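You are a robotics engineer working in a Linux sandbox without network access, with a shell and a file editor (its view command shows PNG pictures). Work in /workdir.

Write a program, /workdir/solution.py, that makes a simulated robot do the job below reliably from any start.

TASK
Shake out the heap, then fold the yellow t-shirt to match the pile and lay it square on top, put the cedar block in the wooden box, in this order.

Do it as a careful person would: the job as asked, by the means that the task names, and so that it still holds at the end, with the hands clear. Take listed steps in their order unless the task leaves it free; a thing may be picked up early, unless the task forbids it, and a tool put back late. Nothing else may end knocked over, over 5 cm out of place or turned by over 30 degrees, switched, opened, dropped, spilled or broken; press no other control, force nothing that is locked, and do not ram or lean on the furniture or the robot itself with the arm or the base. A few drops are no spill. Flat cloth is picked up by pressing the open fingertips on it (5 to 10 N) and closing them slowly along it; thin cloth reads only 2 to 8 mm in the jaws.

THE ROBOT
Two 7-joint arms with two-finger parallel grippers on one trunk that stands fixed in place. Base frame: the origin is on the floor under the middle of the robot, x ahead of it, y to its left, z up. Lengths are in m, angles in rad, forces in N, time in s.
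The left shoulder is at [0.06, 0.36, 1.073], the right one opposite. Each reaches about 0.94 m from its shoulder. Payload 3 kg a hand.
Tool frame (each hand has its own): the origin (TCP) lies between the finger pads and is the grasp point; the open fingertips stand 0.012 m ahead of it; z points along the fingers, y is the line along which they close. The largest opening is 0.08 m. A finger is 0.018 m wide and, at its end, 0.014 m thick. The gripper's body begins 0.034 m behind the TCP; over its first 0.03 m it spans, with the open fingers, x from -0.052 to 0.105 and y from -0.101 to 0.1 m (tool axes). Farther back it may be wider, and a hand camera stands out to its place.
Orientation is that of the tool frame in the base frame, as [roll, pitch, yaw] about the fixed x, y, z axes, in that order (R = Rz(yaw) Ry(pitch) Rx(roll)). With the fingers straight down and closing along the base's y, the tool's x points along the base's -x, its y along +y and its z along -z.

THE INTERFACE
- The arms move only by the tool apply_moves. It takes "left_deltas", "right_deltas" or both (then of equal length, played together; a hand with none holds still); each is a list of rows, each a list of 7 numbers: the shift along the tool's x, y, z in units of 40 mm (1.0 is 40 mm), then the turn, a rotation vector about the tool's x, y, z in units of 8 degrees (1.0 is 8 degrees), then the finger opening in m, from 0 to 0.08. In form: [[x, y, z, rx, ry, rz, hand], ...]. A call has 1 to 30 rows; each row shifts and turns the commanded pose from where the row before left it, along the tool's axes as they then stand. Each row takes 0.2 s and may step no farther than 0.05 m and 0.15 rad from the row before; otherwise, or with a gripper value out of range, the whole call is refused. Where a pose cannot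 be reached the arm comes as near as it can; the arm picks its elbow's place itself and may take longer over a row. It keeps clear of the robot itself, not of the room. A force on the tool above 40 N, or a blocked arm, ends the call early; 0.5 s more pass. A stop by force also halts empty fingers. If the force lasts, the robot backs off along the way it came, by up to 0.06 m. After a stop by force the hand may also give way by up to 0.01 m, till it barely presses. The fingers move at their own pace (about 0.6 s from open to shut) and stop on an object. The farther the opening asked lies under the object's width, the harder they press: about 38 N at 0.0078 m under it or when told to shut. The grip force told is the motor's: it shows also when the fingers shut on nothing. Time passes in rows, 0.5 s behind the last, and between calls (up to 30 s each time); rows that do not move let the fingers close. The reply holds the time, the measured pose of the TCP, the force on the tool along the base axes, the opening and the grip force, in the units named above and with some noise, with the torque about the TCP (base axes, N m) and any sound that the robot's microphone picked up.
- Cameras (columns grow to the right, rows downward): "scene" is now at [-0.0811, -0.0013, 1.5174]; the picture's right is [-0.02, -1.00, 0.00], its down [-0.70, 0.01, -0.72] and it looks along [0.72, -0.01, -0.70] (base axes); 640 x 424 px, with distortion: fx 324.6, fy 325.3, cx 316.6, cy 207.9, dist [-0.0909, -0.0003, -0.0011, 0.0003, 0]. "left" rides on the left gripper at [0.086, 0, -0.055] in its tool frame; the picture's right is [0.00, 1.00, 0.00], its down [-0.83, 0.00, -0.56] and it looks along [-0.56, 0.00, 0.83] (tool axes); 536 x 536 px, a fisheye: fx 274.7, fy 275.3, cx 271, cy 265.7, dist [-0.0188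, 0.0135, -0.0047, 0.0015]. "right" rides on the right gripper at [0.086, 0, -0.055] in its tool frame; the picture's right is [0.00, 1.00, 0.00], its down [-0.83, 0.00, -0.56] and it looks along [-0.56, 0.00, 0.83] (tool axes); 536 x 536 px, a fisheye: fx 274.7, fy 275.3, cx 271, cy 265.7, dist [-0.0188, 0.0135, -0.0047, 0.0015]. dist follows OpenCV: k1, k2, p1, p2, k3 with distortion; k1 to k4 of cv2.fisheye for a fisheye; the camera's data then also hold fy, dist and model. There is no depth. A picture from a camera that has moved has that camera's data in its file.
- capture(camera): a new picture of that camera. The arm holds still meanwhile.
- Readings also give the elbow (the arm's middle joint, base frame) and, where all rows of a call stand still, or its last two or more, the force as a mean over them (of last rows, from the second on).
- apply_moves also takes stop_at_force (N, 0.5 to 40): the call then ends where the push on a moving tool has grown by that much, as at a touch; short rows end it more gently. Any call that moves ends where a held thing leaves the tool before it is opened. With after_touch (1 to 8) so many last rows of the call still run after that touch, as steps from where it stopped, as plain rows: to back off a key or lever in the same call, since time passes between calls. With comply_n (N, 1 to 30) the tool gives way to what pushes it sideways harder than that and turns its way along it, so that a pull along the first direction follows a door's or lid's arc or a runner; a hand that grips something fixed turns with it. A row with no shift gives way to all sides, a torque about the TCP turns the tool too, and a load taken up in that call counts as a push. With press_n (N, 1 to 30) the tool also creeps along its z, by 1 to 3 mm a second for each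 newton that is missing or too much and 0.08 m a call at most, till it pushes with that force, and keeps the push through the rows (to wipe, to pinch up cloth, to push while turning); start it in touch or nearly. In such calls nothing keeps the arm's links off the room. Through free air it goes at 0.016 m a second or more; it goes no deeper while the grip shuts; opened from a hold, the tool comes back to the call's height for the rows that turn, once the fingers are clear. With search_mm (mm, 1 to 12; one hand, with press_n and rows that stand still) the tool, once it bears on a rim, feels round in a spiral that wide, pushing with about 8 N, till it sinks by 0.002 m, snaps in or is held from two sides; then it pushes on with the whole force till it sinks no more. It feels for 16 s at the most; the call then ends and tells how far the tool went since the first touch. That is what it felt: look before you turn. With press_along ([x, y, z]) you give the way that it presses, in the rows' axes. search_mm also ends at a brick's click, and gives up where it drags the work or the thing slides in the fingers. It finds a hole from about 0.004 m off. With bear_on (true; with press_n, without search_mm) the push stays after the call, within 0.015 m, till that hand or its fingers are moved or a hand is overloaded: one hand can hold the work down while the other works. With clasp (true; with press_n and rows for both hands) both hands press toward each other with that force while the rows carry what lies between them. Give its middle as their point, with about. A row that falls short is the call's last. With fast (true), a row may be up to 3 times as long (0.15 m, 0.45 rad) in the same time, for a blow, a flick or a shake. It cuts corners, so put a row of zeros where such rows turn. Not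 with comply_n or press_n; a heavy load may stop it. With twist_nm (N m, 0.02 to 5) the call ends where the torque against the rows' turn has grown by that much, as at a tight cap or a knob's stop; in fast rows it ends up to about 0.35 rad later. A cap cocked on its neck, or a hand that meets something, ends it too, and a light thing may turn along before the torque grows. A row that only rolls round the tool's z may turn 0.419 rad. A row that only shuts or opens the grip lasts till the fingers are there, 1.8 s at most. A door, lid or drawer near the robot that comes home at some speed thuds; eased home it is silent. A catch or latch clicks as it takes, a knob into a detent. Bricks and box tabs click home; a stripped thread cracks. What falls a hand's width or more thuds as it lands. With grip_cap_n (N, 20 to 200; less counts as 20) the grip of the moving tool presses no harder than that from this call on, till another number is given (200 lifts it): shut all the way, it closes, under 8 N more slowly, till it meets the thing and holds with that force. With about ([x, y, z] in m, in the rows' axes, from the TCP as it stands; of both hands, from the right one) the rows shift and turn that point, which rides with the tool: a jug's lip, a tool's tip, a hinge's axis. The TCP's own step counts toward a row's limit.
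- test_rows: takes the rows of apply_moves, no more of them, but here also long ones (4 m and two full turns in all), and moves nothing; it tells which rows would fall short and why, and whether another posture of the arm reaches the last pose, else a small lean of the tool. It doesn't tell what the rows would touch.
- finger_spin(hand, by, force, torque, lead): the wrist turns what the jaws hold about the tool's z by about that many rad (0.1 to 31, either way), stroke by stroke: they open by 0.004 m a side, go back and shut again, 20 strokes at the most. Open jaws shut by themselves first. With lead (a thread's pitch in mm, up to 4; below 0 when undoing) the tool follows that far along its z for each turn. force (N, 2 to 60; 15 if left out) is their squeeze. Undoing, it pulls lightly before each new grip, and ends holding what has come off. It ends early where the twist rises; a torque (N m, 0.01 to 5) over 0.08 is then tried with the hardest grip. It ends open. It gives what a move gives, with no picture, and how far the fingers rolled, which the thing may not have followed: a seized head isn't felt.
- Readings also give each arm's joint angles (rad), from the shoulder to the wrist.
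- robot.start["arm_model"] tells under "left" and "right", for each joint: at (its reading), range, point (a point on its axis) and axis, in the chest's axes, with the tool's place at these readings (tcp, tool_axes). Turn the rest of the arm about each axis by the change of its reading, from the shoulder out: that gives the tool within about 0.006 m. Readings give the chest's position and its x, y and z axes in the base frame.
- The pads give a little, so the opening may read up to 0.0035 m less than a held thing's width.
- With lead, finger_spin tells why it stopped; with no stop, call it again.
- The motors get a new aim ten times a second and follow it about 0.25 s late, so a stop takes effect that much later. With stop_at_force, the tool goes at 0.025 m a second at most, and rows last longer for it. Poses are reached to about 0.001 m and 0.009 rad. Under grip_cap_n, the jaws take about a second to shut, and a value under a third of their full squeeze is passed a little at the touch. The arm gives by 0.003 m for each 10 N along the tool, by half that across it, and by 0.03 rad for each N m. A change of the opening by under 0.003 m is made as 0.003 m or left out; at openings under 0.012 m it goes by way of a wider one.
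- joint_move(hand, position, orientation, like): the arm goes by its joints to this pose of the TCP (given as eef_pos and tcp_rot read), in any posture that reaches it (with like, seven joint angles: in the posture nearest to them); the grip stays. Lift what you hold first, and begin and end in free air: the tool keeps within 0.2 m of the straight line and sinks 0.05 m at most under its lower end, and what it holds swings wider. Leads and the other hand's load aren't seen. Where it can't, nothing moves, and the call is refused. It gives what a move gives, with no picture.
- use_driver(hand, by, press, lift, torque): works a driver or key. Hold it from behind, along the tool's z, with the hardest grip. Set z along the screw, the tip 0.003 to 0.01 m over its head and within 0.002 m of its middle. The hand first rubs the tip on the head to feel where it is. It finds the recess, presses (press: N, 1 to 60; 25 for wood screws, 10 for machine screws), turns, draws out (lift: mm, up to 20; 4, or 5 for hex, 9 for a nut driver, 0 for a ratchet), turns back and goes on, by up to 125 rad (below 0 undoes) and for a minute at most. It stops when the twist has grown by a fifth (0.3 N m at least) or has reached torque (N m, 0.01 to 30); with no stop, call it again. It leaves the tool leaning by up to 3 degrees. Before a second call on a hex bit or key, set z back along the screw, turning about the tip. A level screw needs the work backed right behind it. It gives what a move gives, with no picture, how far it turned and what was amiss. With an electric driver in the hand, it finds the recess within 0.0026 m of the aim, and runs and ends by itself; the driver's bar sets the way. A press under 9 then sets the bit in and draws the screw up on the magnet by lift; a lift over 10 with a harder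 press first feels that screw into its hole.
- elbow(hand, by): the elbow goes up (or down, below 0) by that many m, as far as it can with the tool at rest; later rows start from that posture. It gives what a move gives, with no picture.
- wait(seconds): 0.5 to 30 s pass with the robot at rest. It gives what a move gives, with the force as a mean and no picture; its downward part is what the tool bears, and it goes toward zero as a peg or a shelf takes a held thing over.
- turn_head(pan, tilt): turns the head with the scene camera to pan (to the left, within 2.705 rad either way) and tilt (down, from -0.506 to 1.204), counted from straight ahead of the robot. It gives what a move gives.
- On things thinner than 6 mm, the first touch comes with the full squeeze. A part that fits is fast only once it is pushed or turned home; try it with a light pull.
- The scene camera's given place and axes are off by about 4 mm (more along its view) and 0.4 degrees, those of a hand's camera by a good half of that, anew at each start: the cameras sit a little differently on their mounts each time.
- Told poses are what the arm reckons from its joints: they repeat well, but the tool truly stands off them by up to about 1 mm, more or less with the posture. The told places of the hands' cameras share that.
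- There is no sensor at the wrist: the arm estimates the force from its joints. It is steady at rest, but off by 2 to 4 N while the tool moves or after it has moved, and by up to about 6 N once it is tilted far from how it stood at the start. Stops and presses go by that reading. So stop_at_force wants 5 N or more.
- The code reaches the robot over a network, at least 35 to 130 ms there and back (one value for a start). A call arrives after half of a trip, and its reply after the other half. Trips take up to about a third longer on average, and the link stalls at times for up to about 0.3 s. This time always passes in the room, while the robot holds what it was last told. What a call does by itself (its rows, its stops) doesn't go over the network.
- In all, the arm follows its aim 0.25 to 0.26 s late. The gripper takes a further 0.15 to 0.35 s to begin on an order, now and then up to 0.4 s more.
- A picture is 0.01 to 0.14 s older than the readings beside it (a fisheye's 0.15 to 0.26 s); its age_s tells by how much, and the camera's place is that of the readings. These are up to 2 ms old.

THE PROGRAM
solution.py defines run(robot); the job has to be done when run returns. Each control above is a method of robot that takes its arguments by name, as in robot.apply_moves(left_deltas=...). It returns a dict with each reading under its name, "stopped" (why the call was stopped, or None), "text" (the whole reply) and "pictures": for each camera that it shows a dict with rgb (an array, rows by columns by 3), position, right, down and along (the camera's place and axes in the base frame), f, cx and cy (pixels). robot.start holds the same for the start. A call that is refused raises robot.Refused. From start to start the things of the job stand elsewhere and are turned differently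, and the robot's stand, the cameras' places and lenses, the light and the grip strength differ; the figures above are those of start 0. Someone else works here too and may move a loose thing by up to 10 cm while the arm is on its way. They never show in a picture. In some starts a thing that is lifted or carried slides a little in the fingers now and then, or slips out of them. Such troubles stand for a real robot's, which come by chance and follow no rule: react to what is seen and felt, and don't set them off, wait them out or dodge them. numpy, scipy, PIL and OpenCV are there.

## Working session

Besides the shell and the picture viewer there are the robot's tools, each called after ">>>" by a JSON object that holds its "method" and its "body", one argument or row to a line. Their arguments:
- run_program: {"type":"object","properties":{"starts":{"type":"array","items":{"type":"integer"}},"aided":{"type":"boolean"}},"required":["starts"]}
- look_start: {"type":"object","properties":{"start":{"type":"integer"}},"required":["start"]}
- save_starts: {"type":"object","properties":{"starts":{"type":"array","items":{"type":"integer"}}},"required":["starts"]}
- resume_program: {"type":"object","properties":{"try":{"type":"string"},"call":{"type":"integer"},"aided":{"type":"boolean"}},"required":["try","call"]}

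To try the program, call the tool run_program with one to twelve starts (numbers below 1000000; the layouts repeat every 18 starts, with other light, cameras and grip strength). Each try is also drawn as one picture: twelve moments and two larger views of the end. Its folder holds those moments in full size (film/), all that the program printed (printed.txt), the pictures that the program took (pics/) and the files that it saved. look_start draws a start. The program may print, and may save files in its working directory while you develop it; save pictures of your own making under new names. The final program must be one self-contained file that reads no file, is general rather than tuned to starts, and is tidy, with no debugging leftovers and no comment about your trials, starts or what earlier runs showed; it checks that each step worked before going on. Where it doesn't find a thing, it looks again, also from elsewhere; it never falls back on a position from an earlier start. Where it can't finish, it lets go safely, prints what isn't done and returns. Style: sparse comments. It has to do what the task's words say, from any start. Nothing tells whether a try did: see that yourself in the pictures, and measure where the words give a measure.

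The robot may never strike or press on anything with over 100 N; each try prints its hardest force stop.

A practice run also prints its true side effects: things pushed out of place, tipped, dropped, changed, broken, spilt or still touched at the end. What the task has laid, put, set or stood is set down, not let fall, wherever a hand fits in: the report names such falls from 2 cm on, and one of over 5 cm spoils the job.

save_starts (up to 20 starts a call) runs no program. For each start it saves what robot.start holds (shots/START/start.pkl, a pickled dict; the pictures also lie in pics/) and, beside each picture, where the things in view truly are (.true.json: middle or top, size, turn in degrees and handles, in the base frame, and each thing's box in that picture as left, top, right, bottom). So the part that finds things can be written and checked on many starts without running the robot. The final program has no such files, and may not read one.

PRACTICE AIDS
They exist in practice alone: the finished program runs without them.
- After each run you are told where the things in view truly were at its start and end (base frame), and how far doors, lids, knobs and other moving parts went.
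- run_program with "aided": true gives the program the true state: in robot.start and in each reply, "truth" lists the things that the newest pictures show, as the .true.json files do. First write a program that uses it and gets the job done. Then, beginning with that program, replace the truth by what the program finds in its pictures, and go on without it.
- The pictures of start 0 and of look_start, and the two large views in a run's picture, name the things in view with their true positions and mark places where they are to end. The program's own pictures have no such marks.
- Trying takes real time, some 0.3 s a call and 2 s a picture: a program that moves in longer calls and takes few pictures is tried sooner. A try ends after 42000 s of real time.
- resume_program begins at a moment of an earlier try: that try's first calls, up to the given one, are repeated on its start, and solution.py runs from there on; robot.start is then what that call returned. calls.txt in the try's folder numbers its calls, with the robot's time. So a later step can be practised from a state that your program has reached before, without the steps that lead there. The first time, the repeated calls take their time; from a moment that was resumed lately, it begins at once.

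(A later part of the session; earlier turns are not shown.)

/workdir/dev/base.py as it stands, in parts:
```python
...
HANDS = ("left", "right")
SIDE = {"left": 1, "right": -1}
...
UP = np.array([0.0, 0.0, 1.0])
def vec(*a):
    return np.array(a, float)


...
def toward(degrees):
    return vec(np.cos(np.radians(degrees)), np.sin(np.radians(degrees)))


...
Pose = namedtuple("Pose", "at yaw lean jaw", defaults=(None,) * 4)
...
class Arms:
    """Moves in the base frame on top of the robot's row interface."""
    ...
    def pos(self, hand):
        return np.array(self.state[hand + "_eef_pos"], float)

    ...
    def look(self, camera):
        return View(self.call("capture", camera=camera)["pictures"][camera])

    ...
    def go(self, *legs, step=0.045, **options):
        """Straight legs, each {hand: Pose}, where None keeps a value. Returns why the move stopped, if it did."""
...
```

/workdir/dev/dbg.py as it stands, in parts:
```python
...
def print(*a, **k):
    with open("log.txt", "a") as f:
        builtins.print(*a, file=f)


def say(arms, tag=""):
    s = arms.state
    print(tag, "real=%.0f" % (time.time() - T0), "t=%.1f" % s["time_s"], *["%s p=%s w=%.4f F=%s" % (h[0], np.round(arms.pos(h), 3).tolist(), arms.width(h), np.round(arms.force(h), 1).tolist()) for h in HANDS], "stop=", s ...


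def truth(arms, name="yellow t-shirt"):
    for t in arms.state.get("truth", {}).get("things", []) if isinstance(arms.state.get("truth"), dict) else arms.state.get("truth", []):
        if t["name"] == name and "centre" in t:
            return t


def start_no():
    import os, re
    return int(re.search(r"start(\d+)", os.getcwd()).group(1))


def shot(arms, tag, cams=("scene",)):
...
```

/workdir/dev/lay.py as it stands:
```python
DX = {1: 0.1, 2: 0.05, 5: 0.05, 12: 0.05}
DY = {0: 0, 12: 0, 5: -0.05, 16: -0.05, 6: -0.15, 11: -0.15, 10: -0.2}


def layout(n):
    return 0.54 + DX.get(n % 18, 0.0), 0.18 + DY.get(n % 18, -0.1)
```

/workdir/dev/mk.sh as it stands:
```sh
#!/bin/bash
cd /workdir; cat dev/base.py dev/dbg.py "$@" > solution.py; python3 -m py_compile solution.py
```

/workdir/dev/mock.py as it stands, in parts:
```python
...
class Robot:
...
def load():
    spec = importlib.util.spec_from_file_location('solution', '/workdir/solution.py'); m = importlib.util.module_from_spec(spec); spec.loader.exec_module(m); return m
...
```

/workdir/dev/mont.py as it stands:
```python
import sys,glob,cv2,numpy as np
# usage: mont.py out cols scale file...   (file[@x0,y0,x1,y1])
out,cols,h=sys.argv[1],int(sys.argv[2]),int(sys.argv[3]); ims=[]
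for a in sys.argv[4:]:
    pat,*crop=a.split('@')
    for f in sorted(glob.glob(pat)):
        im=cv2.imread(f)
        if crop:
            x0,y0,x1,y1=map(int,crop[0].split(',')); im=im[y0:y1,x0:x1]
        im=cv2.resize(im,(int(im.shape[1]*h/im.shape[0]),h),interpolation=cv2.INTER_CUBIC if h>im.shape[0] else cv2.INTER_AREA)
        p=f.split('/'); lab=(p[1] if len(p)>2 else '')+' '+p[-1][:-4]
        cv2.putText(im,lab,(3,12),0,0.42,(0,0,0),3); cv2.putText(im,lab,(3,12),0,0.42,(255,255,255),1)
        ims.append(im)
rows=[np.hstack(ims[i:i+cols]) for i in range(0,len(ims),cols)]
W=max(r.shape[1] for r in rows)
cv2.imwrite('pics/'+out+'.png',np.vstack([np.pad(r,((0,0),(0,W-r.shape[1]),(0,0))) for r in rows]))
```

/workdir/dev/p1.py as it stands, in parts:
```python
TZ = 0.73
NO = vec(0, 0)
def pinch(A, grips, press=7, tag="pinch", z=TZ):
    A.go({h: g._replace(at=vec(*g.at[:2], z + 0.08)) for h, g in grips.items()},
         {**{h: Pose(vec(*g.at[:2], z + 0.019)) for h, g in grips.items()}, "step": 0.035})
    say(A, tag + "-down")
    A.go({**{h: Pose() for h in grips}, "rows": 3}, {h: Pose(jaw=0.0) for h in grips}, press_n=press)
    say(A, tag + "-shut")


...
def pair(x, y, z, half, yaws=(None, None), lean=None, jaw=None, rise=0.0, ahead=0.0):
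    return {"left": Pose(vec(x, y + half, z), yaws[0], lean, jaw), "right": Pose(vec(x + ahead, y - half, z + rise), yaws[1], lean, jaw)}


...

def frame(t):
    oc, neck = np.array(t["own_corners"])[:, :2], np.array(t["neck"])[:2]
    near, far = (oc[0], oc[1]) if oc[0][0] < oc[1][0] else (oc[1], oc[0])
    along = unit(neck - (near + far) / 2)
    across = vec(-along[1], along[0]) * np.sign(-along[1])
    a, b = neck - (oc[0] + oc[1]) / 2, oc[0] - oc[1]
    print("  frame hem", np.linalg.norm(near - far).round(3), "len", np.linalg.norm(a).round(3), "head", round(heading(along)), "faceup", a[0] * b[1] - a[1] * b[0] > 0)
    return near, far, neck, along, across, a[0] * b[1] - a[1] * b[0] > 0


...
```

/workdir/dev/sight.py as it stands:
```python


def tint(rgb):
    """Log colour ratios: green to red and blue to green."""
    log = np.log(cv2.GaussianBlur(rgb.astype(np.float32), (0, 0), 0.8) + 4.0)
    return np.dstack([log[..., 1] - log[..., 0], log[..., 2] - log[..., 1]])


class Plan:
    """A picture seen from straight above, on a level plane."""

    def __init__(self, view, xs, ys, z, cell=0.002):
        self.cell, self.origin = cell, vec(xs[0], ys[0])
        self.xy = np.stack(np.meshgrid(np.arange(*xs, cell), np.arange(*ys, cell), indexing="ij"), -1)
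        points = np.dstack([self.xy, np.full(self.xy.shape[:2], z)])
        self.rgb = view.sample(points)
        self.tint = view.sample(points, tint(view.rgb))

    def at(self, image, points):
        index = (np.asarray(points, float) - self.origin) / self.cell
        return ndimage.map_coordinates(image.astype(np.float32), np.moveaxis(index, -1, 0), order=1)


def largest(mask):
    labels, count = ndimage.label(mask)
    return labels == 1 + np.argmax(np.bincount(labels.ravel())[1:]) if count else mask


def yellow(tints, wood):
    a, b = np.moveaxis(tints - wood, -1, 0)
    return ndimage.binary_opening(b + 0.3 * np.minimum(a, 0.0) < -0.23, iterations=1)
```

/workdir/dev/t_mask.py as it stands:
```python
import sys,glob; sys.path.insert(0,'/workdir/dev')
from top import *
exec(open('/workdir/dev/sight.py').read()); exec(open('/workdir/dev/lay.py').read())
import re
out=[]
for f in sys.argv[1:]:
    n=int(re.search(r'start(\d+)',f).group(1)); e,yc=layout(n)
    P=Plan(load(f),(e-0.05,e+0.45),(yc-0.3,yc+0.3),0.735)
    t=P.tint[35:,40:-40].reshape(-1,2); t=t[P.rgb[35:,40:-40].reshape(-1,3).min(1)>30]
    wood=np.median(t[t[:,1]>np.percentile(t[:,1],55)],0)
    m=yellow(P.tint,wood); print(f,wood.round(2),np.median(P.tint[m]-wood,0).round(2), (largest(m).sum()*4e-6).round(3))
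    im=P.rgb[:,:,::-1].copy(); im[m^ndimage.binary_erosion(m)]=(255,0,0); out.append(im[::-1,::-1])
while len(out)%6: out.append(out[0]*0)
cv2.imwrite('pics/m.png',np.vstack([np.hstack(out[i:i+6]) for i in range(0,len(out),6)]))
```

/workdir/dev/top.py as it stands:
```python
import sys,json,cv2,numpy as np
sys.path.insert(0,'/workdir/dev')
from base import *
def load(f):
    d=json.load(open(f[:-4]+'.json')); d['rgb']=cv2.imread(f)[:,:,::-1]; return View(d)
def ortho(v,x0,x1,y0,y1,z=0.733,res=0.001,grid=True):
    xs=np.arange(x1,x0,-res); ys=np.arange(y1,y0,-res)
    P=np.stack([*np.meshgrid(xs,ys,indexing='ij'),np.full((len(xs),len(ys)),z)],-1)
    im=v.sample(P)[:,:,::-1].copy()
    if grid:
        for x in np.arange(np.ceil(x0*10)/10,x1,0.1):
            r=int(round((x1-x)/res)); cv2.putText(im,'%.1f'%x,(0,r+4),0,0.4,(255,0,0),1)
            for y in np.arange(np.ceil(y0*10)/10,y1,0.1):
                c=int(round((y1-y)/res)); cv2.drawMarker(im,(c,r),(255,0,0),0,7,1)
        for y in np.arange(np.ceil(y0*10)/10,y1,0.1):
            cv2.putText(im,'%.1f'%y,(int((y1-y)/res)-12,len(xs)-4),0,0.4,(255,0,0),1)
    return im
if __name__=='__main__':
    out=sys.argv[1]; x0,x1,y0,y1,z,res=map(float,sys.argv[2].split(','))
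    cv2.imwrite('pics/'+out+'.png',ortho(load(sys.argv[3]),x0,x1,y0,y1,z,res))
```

View /workdir/pics/m.png

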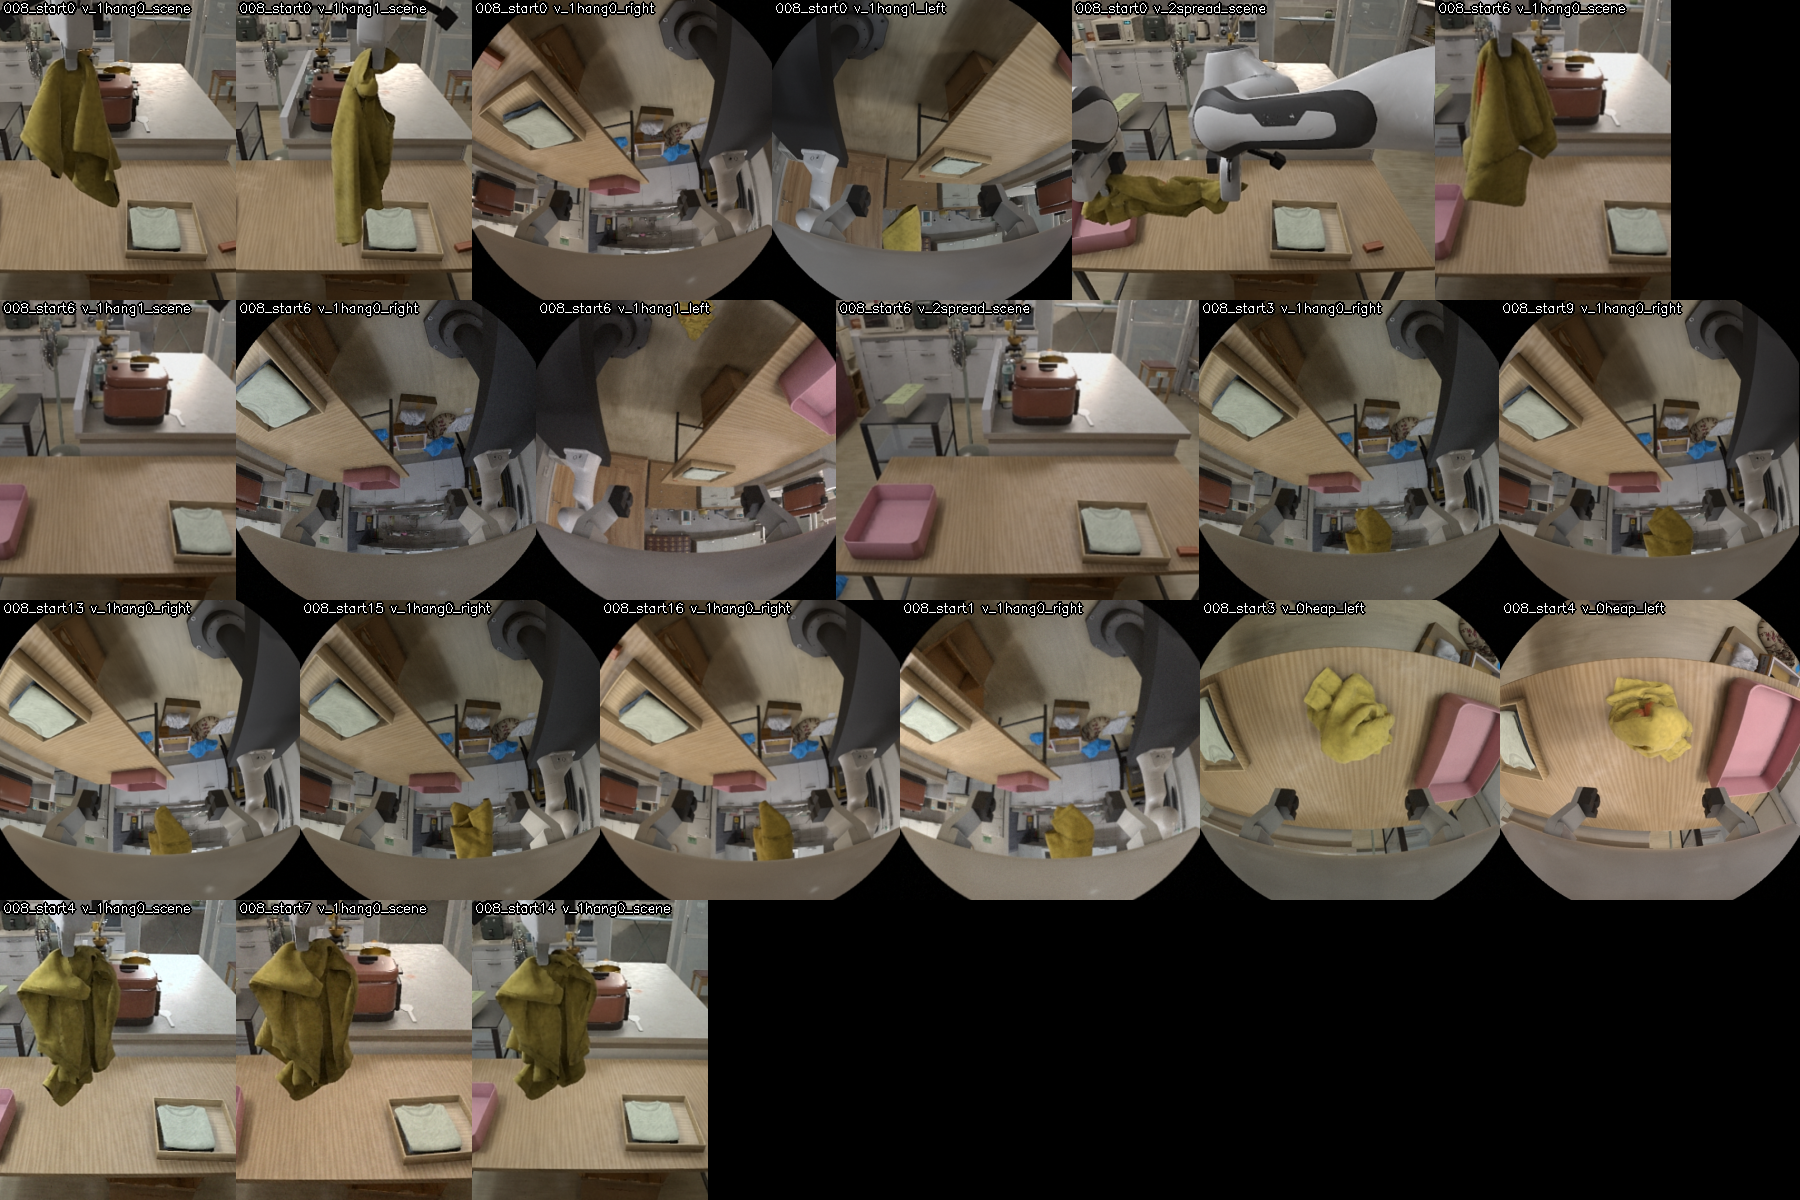

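```bash
cd /workdir; sed -i 's/out.append(im\[::-1,::-1\])/out.append(im[:250,:300][::-1,::-1])/' dev/t_mask.py
python3 - <<'EOF'
s=open('/workdir/dev/p1.py').read()
head=s[:s.index('def frame(t):')]
open('/workdir/dev/common.py','w').write(head+'''
def outline(A, tag, edge, yc, cam="left", z=0.738):
    v = A.look(cam)
    cv2.imwrite("v_%s_%s.png" % (tag, cam), v.rgb[:, :, ::-1])
    import json
    json.dump({k: (np.asarray(x).tolist() if k != "model" else x) for k, x in A.state["pictures"][cam].items() if k != "rgb"}, open("v_%s_%s.json" % (tag, cam), "w"))
    P = Plan(v, (edge - 0.05, edge + 0.45), (yc - 0.3, yc + 0.3), z)
    t = P.tint[35:, 40:-40].reshape(-1, 2)[P.rgb[35:, 40:-40].reshape(-1, 3).min(1) > 30]
    wood = np.median(t[t[:, 1] > np.percentile(t[:, 1], 65)], 0)
    m = ndimage.binary_fill_holes(largest(yellow(P.tint, wood)))
    pts = P.xy[m]
    print("  outline", tag, "x", pts[:, 0].min().round(3), pts[:, 0].max().round(3), "y", pts[:, 1].min().round(3), pts[:, 1].max().round(3), "area", round(m.sum() * 4e-6, 4))
    return pts
''')
EOF
cat > dev/p2.py <<'EOF'


def release(A, hands=HANDS, jaw=0.03):
    A.go({**{h: Pose(jaw=jaw) for h in hands}, "rows": 3})


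def halve(A, edge, y):
    half = np.linalg.norm(A.pos("left") - A.pos("right")) / 2 + 0.004
    far = min(edge + 0.42, 0.93)
    A.go(pair(far - 0.02, y, TZ + 0.47, half), step=0.08, fast=True)
    A.go(pair(far, y, TZ + 0.45, half), pair(far - 0.43, y, TZ + 0.035, half))
    shot(A, "4open")
    x = edge + 0.045
    A.go(pair(x - 0.185, y, TZ + 0.035, half))
    shot(A, "4near")
    A.go(pair(x - 0.14, y, TZ + 0.09, half), pair(x - 0.03, y, TZ + 0.175, half), pair(x + 0.04, y, TZ + 0.165, half), pair(x + 0.18, y, TZ + 0.03, half), step=0.04)
    release(A)
    say(A, "halved")


def turn_page(A, hand, pts, y0, across):
    s = SIDE[hand]
    x0 = np.percentile(pts[:, 0], 1)
    x = x0 + 0.10
    band = pts[abs(pts[:, 0] - x) < 0.015]
    out = np.max(s * (band[:, 1] - y0))
    u = out - 0.012
    print("page", hand, "x0", x0, "out", out)
    if across:
        pinch(A, {hand: Pose(vec(x, y0 + s * u), 0.0, NO, 0.04)})
    else:
        pinch(A, {hand: Pose(vec(x, y0 + s * u), 90.0, NO if s > 0 else 12 * toward(-90), 0.035)})
    w = 0.092
    r = u - w
    A.go(*[{hand: Pose(vec(x, y0 + s * (w + r * np.cos(a)), TZ + 0.02 + 0.012 * a / np.pi + 0.85 * r * np.sin(a)), lean=NO)} for a in np.linspace(0, np.pi, 7)[1:]], step=0.03)
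    shot(A, "5page" + hand)
    release(A, [hand], 0.025)


def over(A, edge, y, height=0.28):
    A.go({h: Pose(A.pos(h) + 0.07 * UP) for h in HANDS if A.pos(h)[2] < 0.9},
         {"left": Pose(vec(edge + 0.1, y, TZ + height), 0.0, NO, 0.08), "right": Pose(vec(edge + 0.03, y - 0.33, 0.95), 60.0, NO, 0.08)}, step=0.09, fast=True)


def place(A, pile, turn, hang=0.2):
    c, way = np.array(pile["centre"]), vec(*toward(pile["yaw"] + 90), 0)
    top = vec(c[0], c[1], 0.777)
    A.go({"right": Pose(A.pos("right") + vec(0.02, 0, 0.05))}, {"right": Pose(vec(A.pos("right")[0] + 0.1, A.pos("right")[1], TZ + 0.24))})
    shot(A, "8lift", ("scene", "right"))
    A.go({"right": Pose(A.pos("right") + vec(0.02, -0.05, 0.07), A.aim["right"].yaw + 30)},
         {"right": Pose(top + 0.125 * way + (hang + 0.05) * UP, A.aim["right"].yaw + turn + pile["yaw"] + 90, NO)})
    shot(A, "9over", ("scene",))
    A.go({"right": Pose(top + 0.115 * way + (hang + 0.01) * UP)}, {"right": Pose(top - 0.09 * way + 0.032 * UP, lean=20 * way[:2])}, step=0.03)
    say(A, "placed")
    release(A, ["right"])
    A.go({"right": Pose(A.pos("right") + vec(-0.03, 0, 0.06))}, {"right": Pose(top + vec(-0.04, 0, 0.25), 0.0, NO, 0.08)}, step=0.09, fast=True)
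    shot(A, "9placed", ("right", "scene"))
    print(truth(A))


def run(robot):
    A = Arms(robot)
    edge, yc = layout(start_no())
    pile = dict(centre=[0.732, -0.227, 0.766], yaw=-86.0)
    y0 = yc - 0.02
    halve(A, edge, y0)
    over(A, edge, y0)
    shot(A, "5half")
    pts = outline(A, "5half", edge, yc)
    near = pts[pts[:, 0] < pts[:, 0].min() + 0.02]
    turn_page(A, "left", pts, y0, False)
    over(A, edge, y0)
    pts = outline(A, "6one", edge, yc)
    A.go({"left": Pose(vec(0.55, 0.42, 1.05))}, step=0.09, fast=True)
    turn_page(A, "right", pts, y0, False)
    over(A, edge, y0)
    pts = outline(A, "7two", edge, yc)
    shot(A, "7two")
    x0 = np.percentile(pts[:, 0], 1)
    y = np.mean(np.percentile(pts[pts[:, 0] < x0 + 0.06][:, 1], [2, 98]))
    A.go({"left": Pose(vec(0.55, 0.42, 1.05)), "right": Pose(vec(edge + 0.03, y - 0.1, 0.9), -68.0)}, step=0.09, fast=True)
    pinch(A, {"right": Pose(vec(x0 + 0.01, y), -68.0, NO, 0.06)}, z=TZ + 0.006)
    place(A, pile, 180.0)
EOF
dev/mk.sh dev/lay.py dev/sight.py dev/common.py dev/p2.py; sed -i 's/    say(A, tag + "-shut")/    say(A, tag + "-shut"); print(A.state["text"][:600])/' dev/common.py; dev/mk.sh dev/lay.py dev/sight.py dev/common.py dev/p2.py
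cat > dev/mock2.py <<'EOF'
import sys; sys.path.insert(0,'/workdir/dev')
from mock import *
S=load(); n=int(sys.argv[1]); d=f'/tmp/mock/000_start{n}'; os.makedirs(d,exist_ok=True); os.chdir(d); open('log.txt','w').close()
e,yc=S.layout(n)
r=Robot(n,lambda r:[dict(name='yellow t-shirt',centre=[0,0,0])])
A=S.Arms(r); A.go(S.pair(e-0.08,yc-0.03,1.2,0.141,(-90.,90.),S.NO,0.0)); r.start={**r.start,**A.state}
def fake(A,tag,*a,**k):
    w=0.19 if tag!='7two' else 0.09
    return np.stack(np.meshgrid(np.arange(e+.045,e+.26,.002),np.arange(yc-.02-w,yc-.02+w,.002)),-1).reshape(-1,2)
S.outline=fake; r.t=0; S.run(r); print(r.t,r.n)
EOF
python3 dev/mock2.py 16
```

```text
Traceback (most recent call last):
  File "/workdir/dev/mock2.py", line 10, in <module>
    S.outline=fake; r.t=0; S.run(r); print(r.t,r.n)
                           ~~~~~^^^
  File "/workdir/solution.py", line 407, in run
    halve(A, edge, y0)
    ~~~~~^^^^^^^^^^^^^
  File "/workdir/solution.py", line 353, in halve
    shot(A, "4open")
    ~~~~^^^^^^^^^^^^
  File "/workdir/solution.py", line 237, in shot
    v = arms.look(c)
  File "/workdir/solution.py", line 148, in look
    return View(self.call("capture", camera=camera)["pictures"][camera])
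                ~~~~~~~~~^^^^^^^^^^^^^^^^^^^^^^^^^^
  File "/workdir/solution.py", line 144, in call
    self.state = {**self.state, **getattr(self.robot, name)(**args)}
                                  ~~~~~~~~~~~~~~~~~~~~~~~~~^^^^^^^^
  File "/workdir/dev/mock.py", line 45, in capture
    return dict(pictures={camera: s.start['pictures'][camera]}, truth=s.script(s), stopped=None, time_s=s.t)
                                  ~~~~~~~~~~~~~~~~~~~^^^^^^^^
KeyError: 'scene'
```

```bash
cd /workdir; sed -i "s/r.start={\*\*r.start,\*\*A.state}/r.start={**r.start,**A.state,'pictures':r.start['pictures']}/" dev/mock2.py; python3 dev/mock2.py 16
```

```text
51.7 26
```

>>> {"method": "resume_program", "body": {
  "try": "008_start16",
  "call": 22,
  "aided": true
}}

```text
start 16: the program ran to its end; ended at 113 s after 39 calls; force stops 0; side effects: none; picture: runs/009_start16/film.png
truly, at the start (base frame, m): yellow t-shirt middle [0.699, 0.227, 0.762], its own corners (two of the hem, then the upper outer ends) [[0.695, 0.306, 0.731], [0.704, 0.234, 0.731], [0.601, 0.178, 0.731], [0.776, 0.282, 0.731]], the middle of its top edge [0.677, 0.143, 0.735], 20% lying open; cedar block middle [0.629, -0.475, 0.74], turned -77.0 degrees; wooden box top [0.74, -0.26, 0.735], turned -88.0 degrees; folded green t-shirt middle [0.732, -0.227, 0.766], turned -86.0 degrees; folded blue t-shirt middle [0.745, -0.233, 0.745], turned -89.0 degrees; wooden box middle [0.74, -0.26, 0.75], turned -88.0 degrees
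truly, at the end (base frame, m): yellow t-shirt middle [0.77, -0.179, 0.794], its own corners (two of the hem, then the upper outer ends) [[0.829, -0.189, 0.794], [0.843, -0.061, 0.732], [0.774, -0.104, 0.761], [0.729, -0.246, 0.784]], the middle of its top edge [0.794, -0.126, 0.78], 21% lying open; cedar block middle [0.629, -0.475, 0.74], turned -77.0 degrees; wooden box top [0.74, -0.26, 0.735], turned -88.0 degrees; folded green t-shirt middle [0.732, -0.227, 0.766], turned -86.0 degrees; folded blue t-shirt middle [0.745, -0.233, 0.745], turned -89.0 degrees; wooden box middle [0.74, -0.26, 0.75], turned -88.0 degrees; pink basket middle [0.756, 0.515, 0.772], turned 3.0 degrees
```

```bash
cd /workdir; r=runs/009_start16; cut -c1-250 $r/log.txt | grep -v "^left_\|^right_\|^chest\|^head\|^time_s"; python3 dev/mont.py m 5 340 $r/v_4open_scene.png@120,80,460,330 $r/v_4near_scene.png@120,80,460,330 $r/v_5half_left.png@100,60,440,400 $r/v_5pageleft_scene.png@120,80,460,330 $r/v_6one_left.png@100,60,440,400 $r/v_7two_left.png@100,60,440,400 $r/v_8lift_scene.png@150,50,490,330 $r/v_8lift_right.png $r/v_9over_scene.png@200,50,540,330 $r/v_9placed_right.png
```

```text
  # 4open {'own_corners': [[0.501, -0.041, 0.753], [0.498, 0.263, 0.757], [0.785, 0.277, 0.731], [0.792, -0.06, 0.731]], 'neck': [0.897, 0.113, 0.732], 'lies_open': 0.92, 'top_z': 0.774}
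  # 4near {'own_corners': [[0.399, -0.043, 0.753], [0.399, 0.264, 0.755], [0.682, 0.275, 0.731], [0.688, -0.06, 0.731]], 'neck': [0.793, 0.111, 0.733], 'lies_open': 0.91, 'top_z': 0.773}
halved real=1219 t=59.0 l p=[0.765, 0.251, 0.76] w=0.0301 F=[0.9, 0.5, 0.0] r p=[0.764, -0.03, 0.761] w=0.0304 F=[0.2, -1.5, 0.0] stop= None
  # 5half {'own_corners': [[0.79, -0.035, 0.751], [0.792, 0.257, 0.75], [0.683, 0.275, 0.731], [0.688, -0.06, 0.731]], 'neck': [0.794, 0.111, 0.732], 'lies_open': 0.53, 'top_z': 0.754}
  outline 5half x 0.594 0.808 y -0.092 0.322 area 0.0759
page left x0 0.5960000000000001 out 0.20400000000000046
pinch-down real=1270 t=64.6 l p=[0.698, 0.302, 0.748] w=0.0352 F=[0.7, -0.9, 0.2] r p=[0.571, -0.22, 0.95] w=0.0797 F=[0.0, -0.2, -2.0] stop= None
pinch-shut real=1329 t=67.0 l p=[0.698, 0.302, 0.746] w=0.0038 F=[1.5, 0.4, 6.5] r p=[0.571, -0.22, 0.95] w=0.0797 F=[0.1, -0.2, -2.1] stop= None
  # 5pageleft {'own_corners': [[0.79, -0.035, 0.751], [0.798, 0.061, 0.738], [0.699, 0.088, 0.744], [0.688, -0.06, 0.731]], 'neck': [0.794, 0.111, 0.732], 'lies_open': 0.34, 'top_z': 0.772}
  outline 6one x 0.592 0.812 y -0.094 0.164 area 0.0496
page right x0 0.5940000000000001 out 0.2039999999999999
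pinch-down real=1526 t=77.6 l p=[0.549, 0.42, 1.052] w=0.0794 F=[0.9, -0.6, 0.6] r p=[0.693, -0.083, 0.75] w=0.0346 F=[-0.5, -0.7, -1.5] stop= None
pinch-shut real=1677 t=83.8 l p=[0.549, 0.42, 1.052] w=0.0794 F=[0.8, -1.0, 0.4] r p=[0.696, -0.084, 0.745] w=0.0067 F=[-0.2, -0.8, 7.1] stop= None
  # 5pageright {'own_corners': [[0.794, 0.141, 0.75], [0.795, 0.069, 0.752], [0.696, 0.094, 0.742], [0.696, 0.135, 0.746]], 'neck': [0.791, 0.113, 0.732], 'lies_open': 0.16, 'top_z': 0.794}
  outline 7two x 0.582 0.806 y 0.048 0.178 area 0.0259
  # 7two {'own_corners': [[0.785, 0.139, 0.749], [0.786, 0.062, 0.74], [0.686, 0.093, 0.75], [0.688, 0.151, 0.775]], 'neck': [0.781, 0.112, 0.732], 'lies_open': 0.18, 'top_z': 0.793}
pinch-down real=1919 t=95.6 l p=[0.55, 0.42, 1.05] w=0.0794 F=[0.3, 0.5, 0.3] r p=[0.594, 0.109, 0.759] w=0.0598 F=[-1.0, -0.2, 3.8] stop= None
pinch-shut real=1972 t=97.8 l p=[0.55, 0.42, 1.05] w=0.0794 F=[0.2, 0.6, 0.2] r p=[0.595, 0.109, 0.757] w=0.0042 F=[0.4, -0.4, 6.0] stop= None
  # 8lift {'own_corners': [[0.673, 0.15, 0.763], [0.783, 0.118, 0.75], [0.685, 0.111, 0.761], [0.699, 0.141, 0.855]], 'neck': [0.764, 0.085, 0.749], 'lies_open': 0.1, 'top_z': 0.977}
  # 9over {'own_corners': [[0.838, -0.186, 0.823], [0.868, -0.063, 0.736], [0.774, -0.105, 0.762], [0.82, -0.245, 0.917]], 'neck': [0.824, -0.132, 0.812], 'lies_open': 0.15, 'top_z': 1.037}
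placed real=2331 t=108.9 l p=[0.55, 0.42, 1.05] w=0.0794 F=[0.8, -0.1, 0.8] r p=[0.642, -0.234, 0.809] w=0.0038 F=[1.1, -2.3, -2.3] stop= None
  # 9placed {'own_corners': [[0.829, -0.189, 0.794], [0.843, -0.061, 0.732], [0.774, -0.104, 0.761], [0.729, -0.246, 0.784]], 'neck': [0.794, -0.126, 0.78], 'lies_open': 0.21, 'top_z': 0.83}
{'name': 'yellow t-shirt', 'centre': [0.77, -0.179, 0.794], 'corners': [[0.86, -0.055, 0.747], [0.632, -0.226, 0.802], [0.724, -0.278, 0.794], [0.87, -0.112, 0.777]], 'top_z': 0.83, 'own_corners': [[0.829, -0.189, 0.794], [0.843, -0.061, 0.732], [0.7
```

View /workdir/pics/m.png

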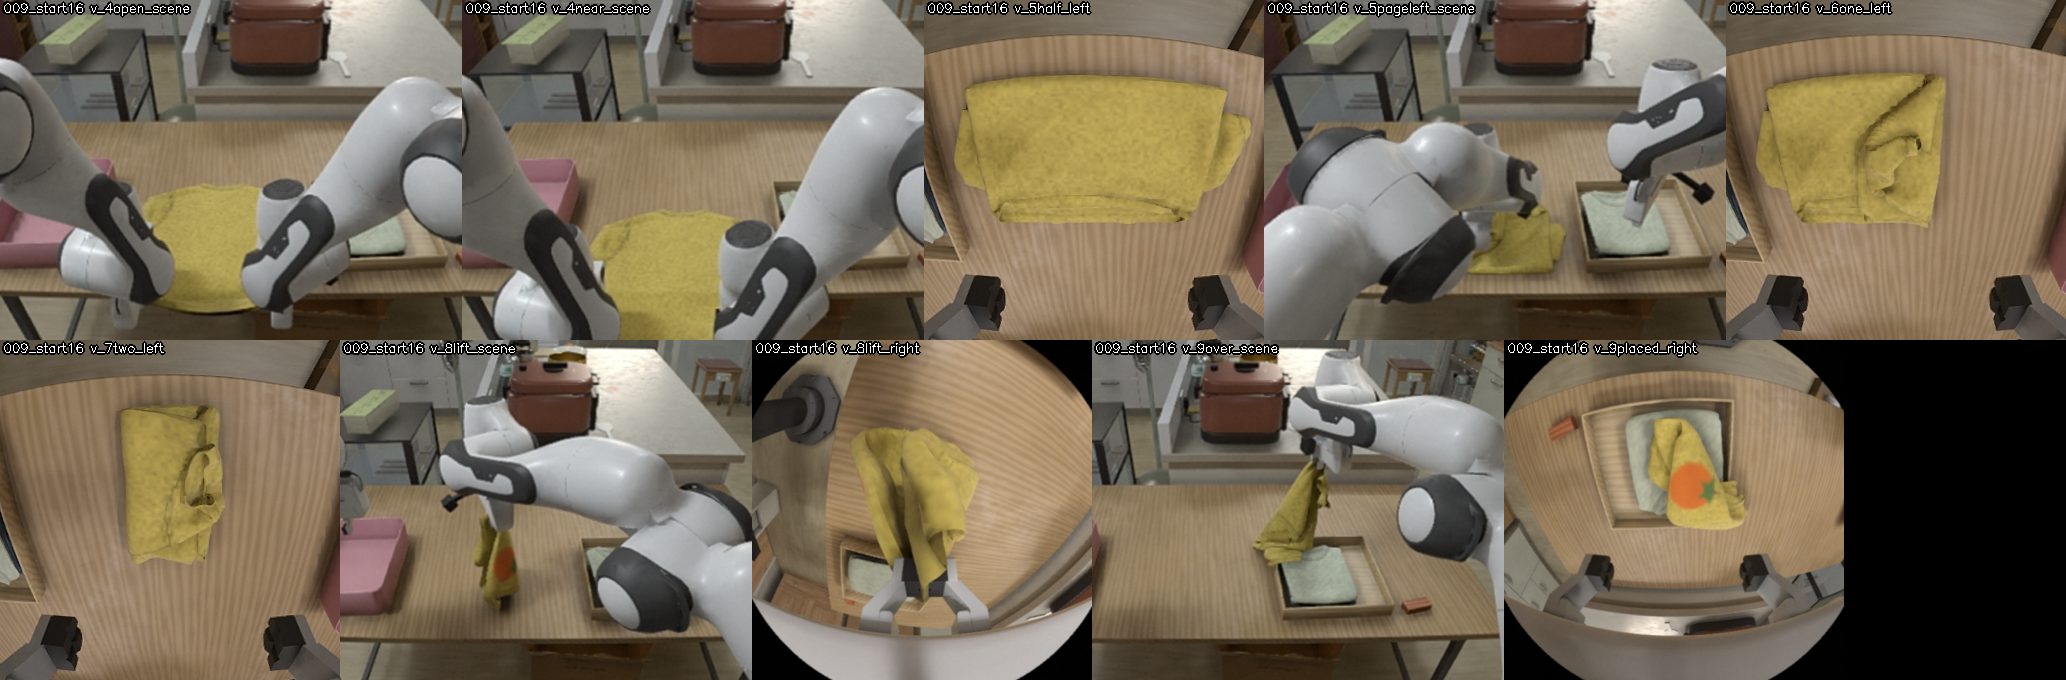

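```bash
cd /workdir
r=runs/009_start16; for t in 5half 6one 7two; do python3 dev/top.py z$t 0.56,0.84,-0.12,0.35,0.742,0.0008 $r/v_${t}_left.png; done; python3 dev/mont.py m 3 350 pics/z5half.png pics/z6one.png pics/z7two.png; cat $r/calls.txt | sed -n 20,45p | tr '\n' ';'; sed -n 1,22p $r/log.txt | grep -A3 "pinch-shut" | cut -c1-300; ls $r/film
```

```text
20 38.9 s apply_moves;21 41.3 s apply_moves;22 44.2 s apply_moves;23 46.7 s apply_moves;24 52.3 s apply_moves;25 52.4 s capture;26 53.6 s apply_moves;27 53.7 s capture;28 57.7 s apply_moves;29 59.0 s apply_moves;30 61.0 s apply_moves;31 61.0 s capture;32 61.2 s capture;33 64.6 s apply_moves;34 67.0 s apply_moves;35 70.0 s apply_moves;36 70.1 s capture;37 71.3 s apply_moves;38 73.6 s apply_moves;39 73.7 s capture;40 75.4 s apply_moves;41 77.6 s apply_moves;42 83.8 s apply_moves;43 86.8 s apply_moves;44 86.8 s capture;45 89.3 s apply_moves;pinch-shut real=1329 t=67.0 l p=[0.698, 0.302, 0.746] w=0.0038 F=[1.5, 0.4, 6.5] r p=[0.571, -0.22, 0.95] w=0.0797 F=[0.1, -0.2, -2.1] stop= None
time_s: 67.0
left_eef_pos: [0.6982, 0.3019, 0.7458]
left_tcp_rot: [3.141, 0.001, -1.567]
00_0s.png
01_12s.png
02_29s.png
03_41s.png
04_52s.png
05_59s.png
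06_70s.png
07_84s.png
08_92s.png
09_100s.png
10_113s.png
11_113s.png
```

View /workdir/pics/m.png

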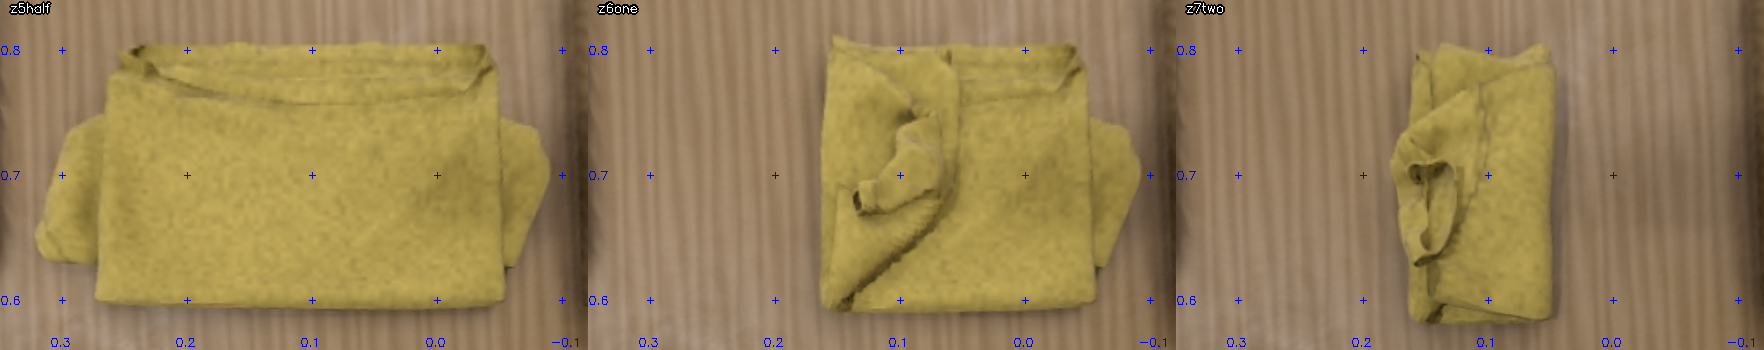

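```bash
cd /workdir; ls; ls dev
```

```text
__pycache__
dev
pics
runs
shots
solution.py
start0
base.py
colors.py
common.py
dbg.py
e1.py
e2.py
e3.py
ex.py
ik.py
lay.py
mk.sh
mock.py
mock2.py
mont.py
p1.py
p2.py
sight.py
t_mask.py
top.py
```

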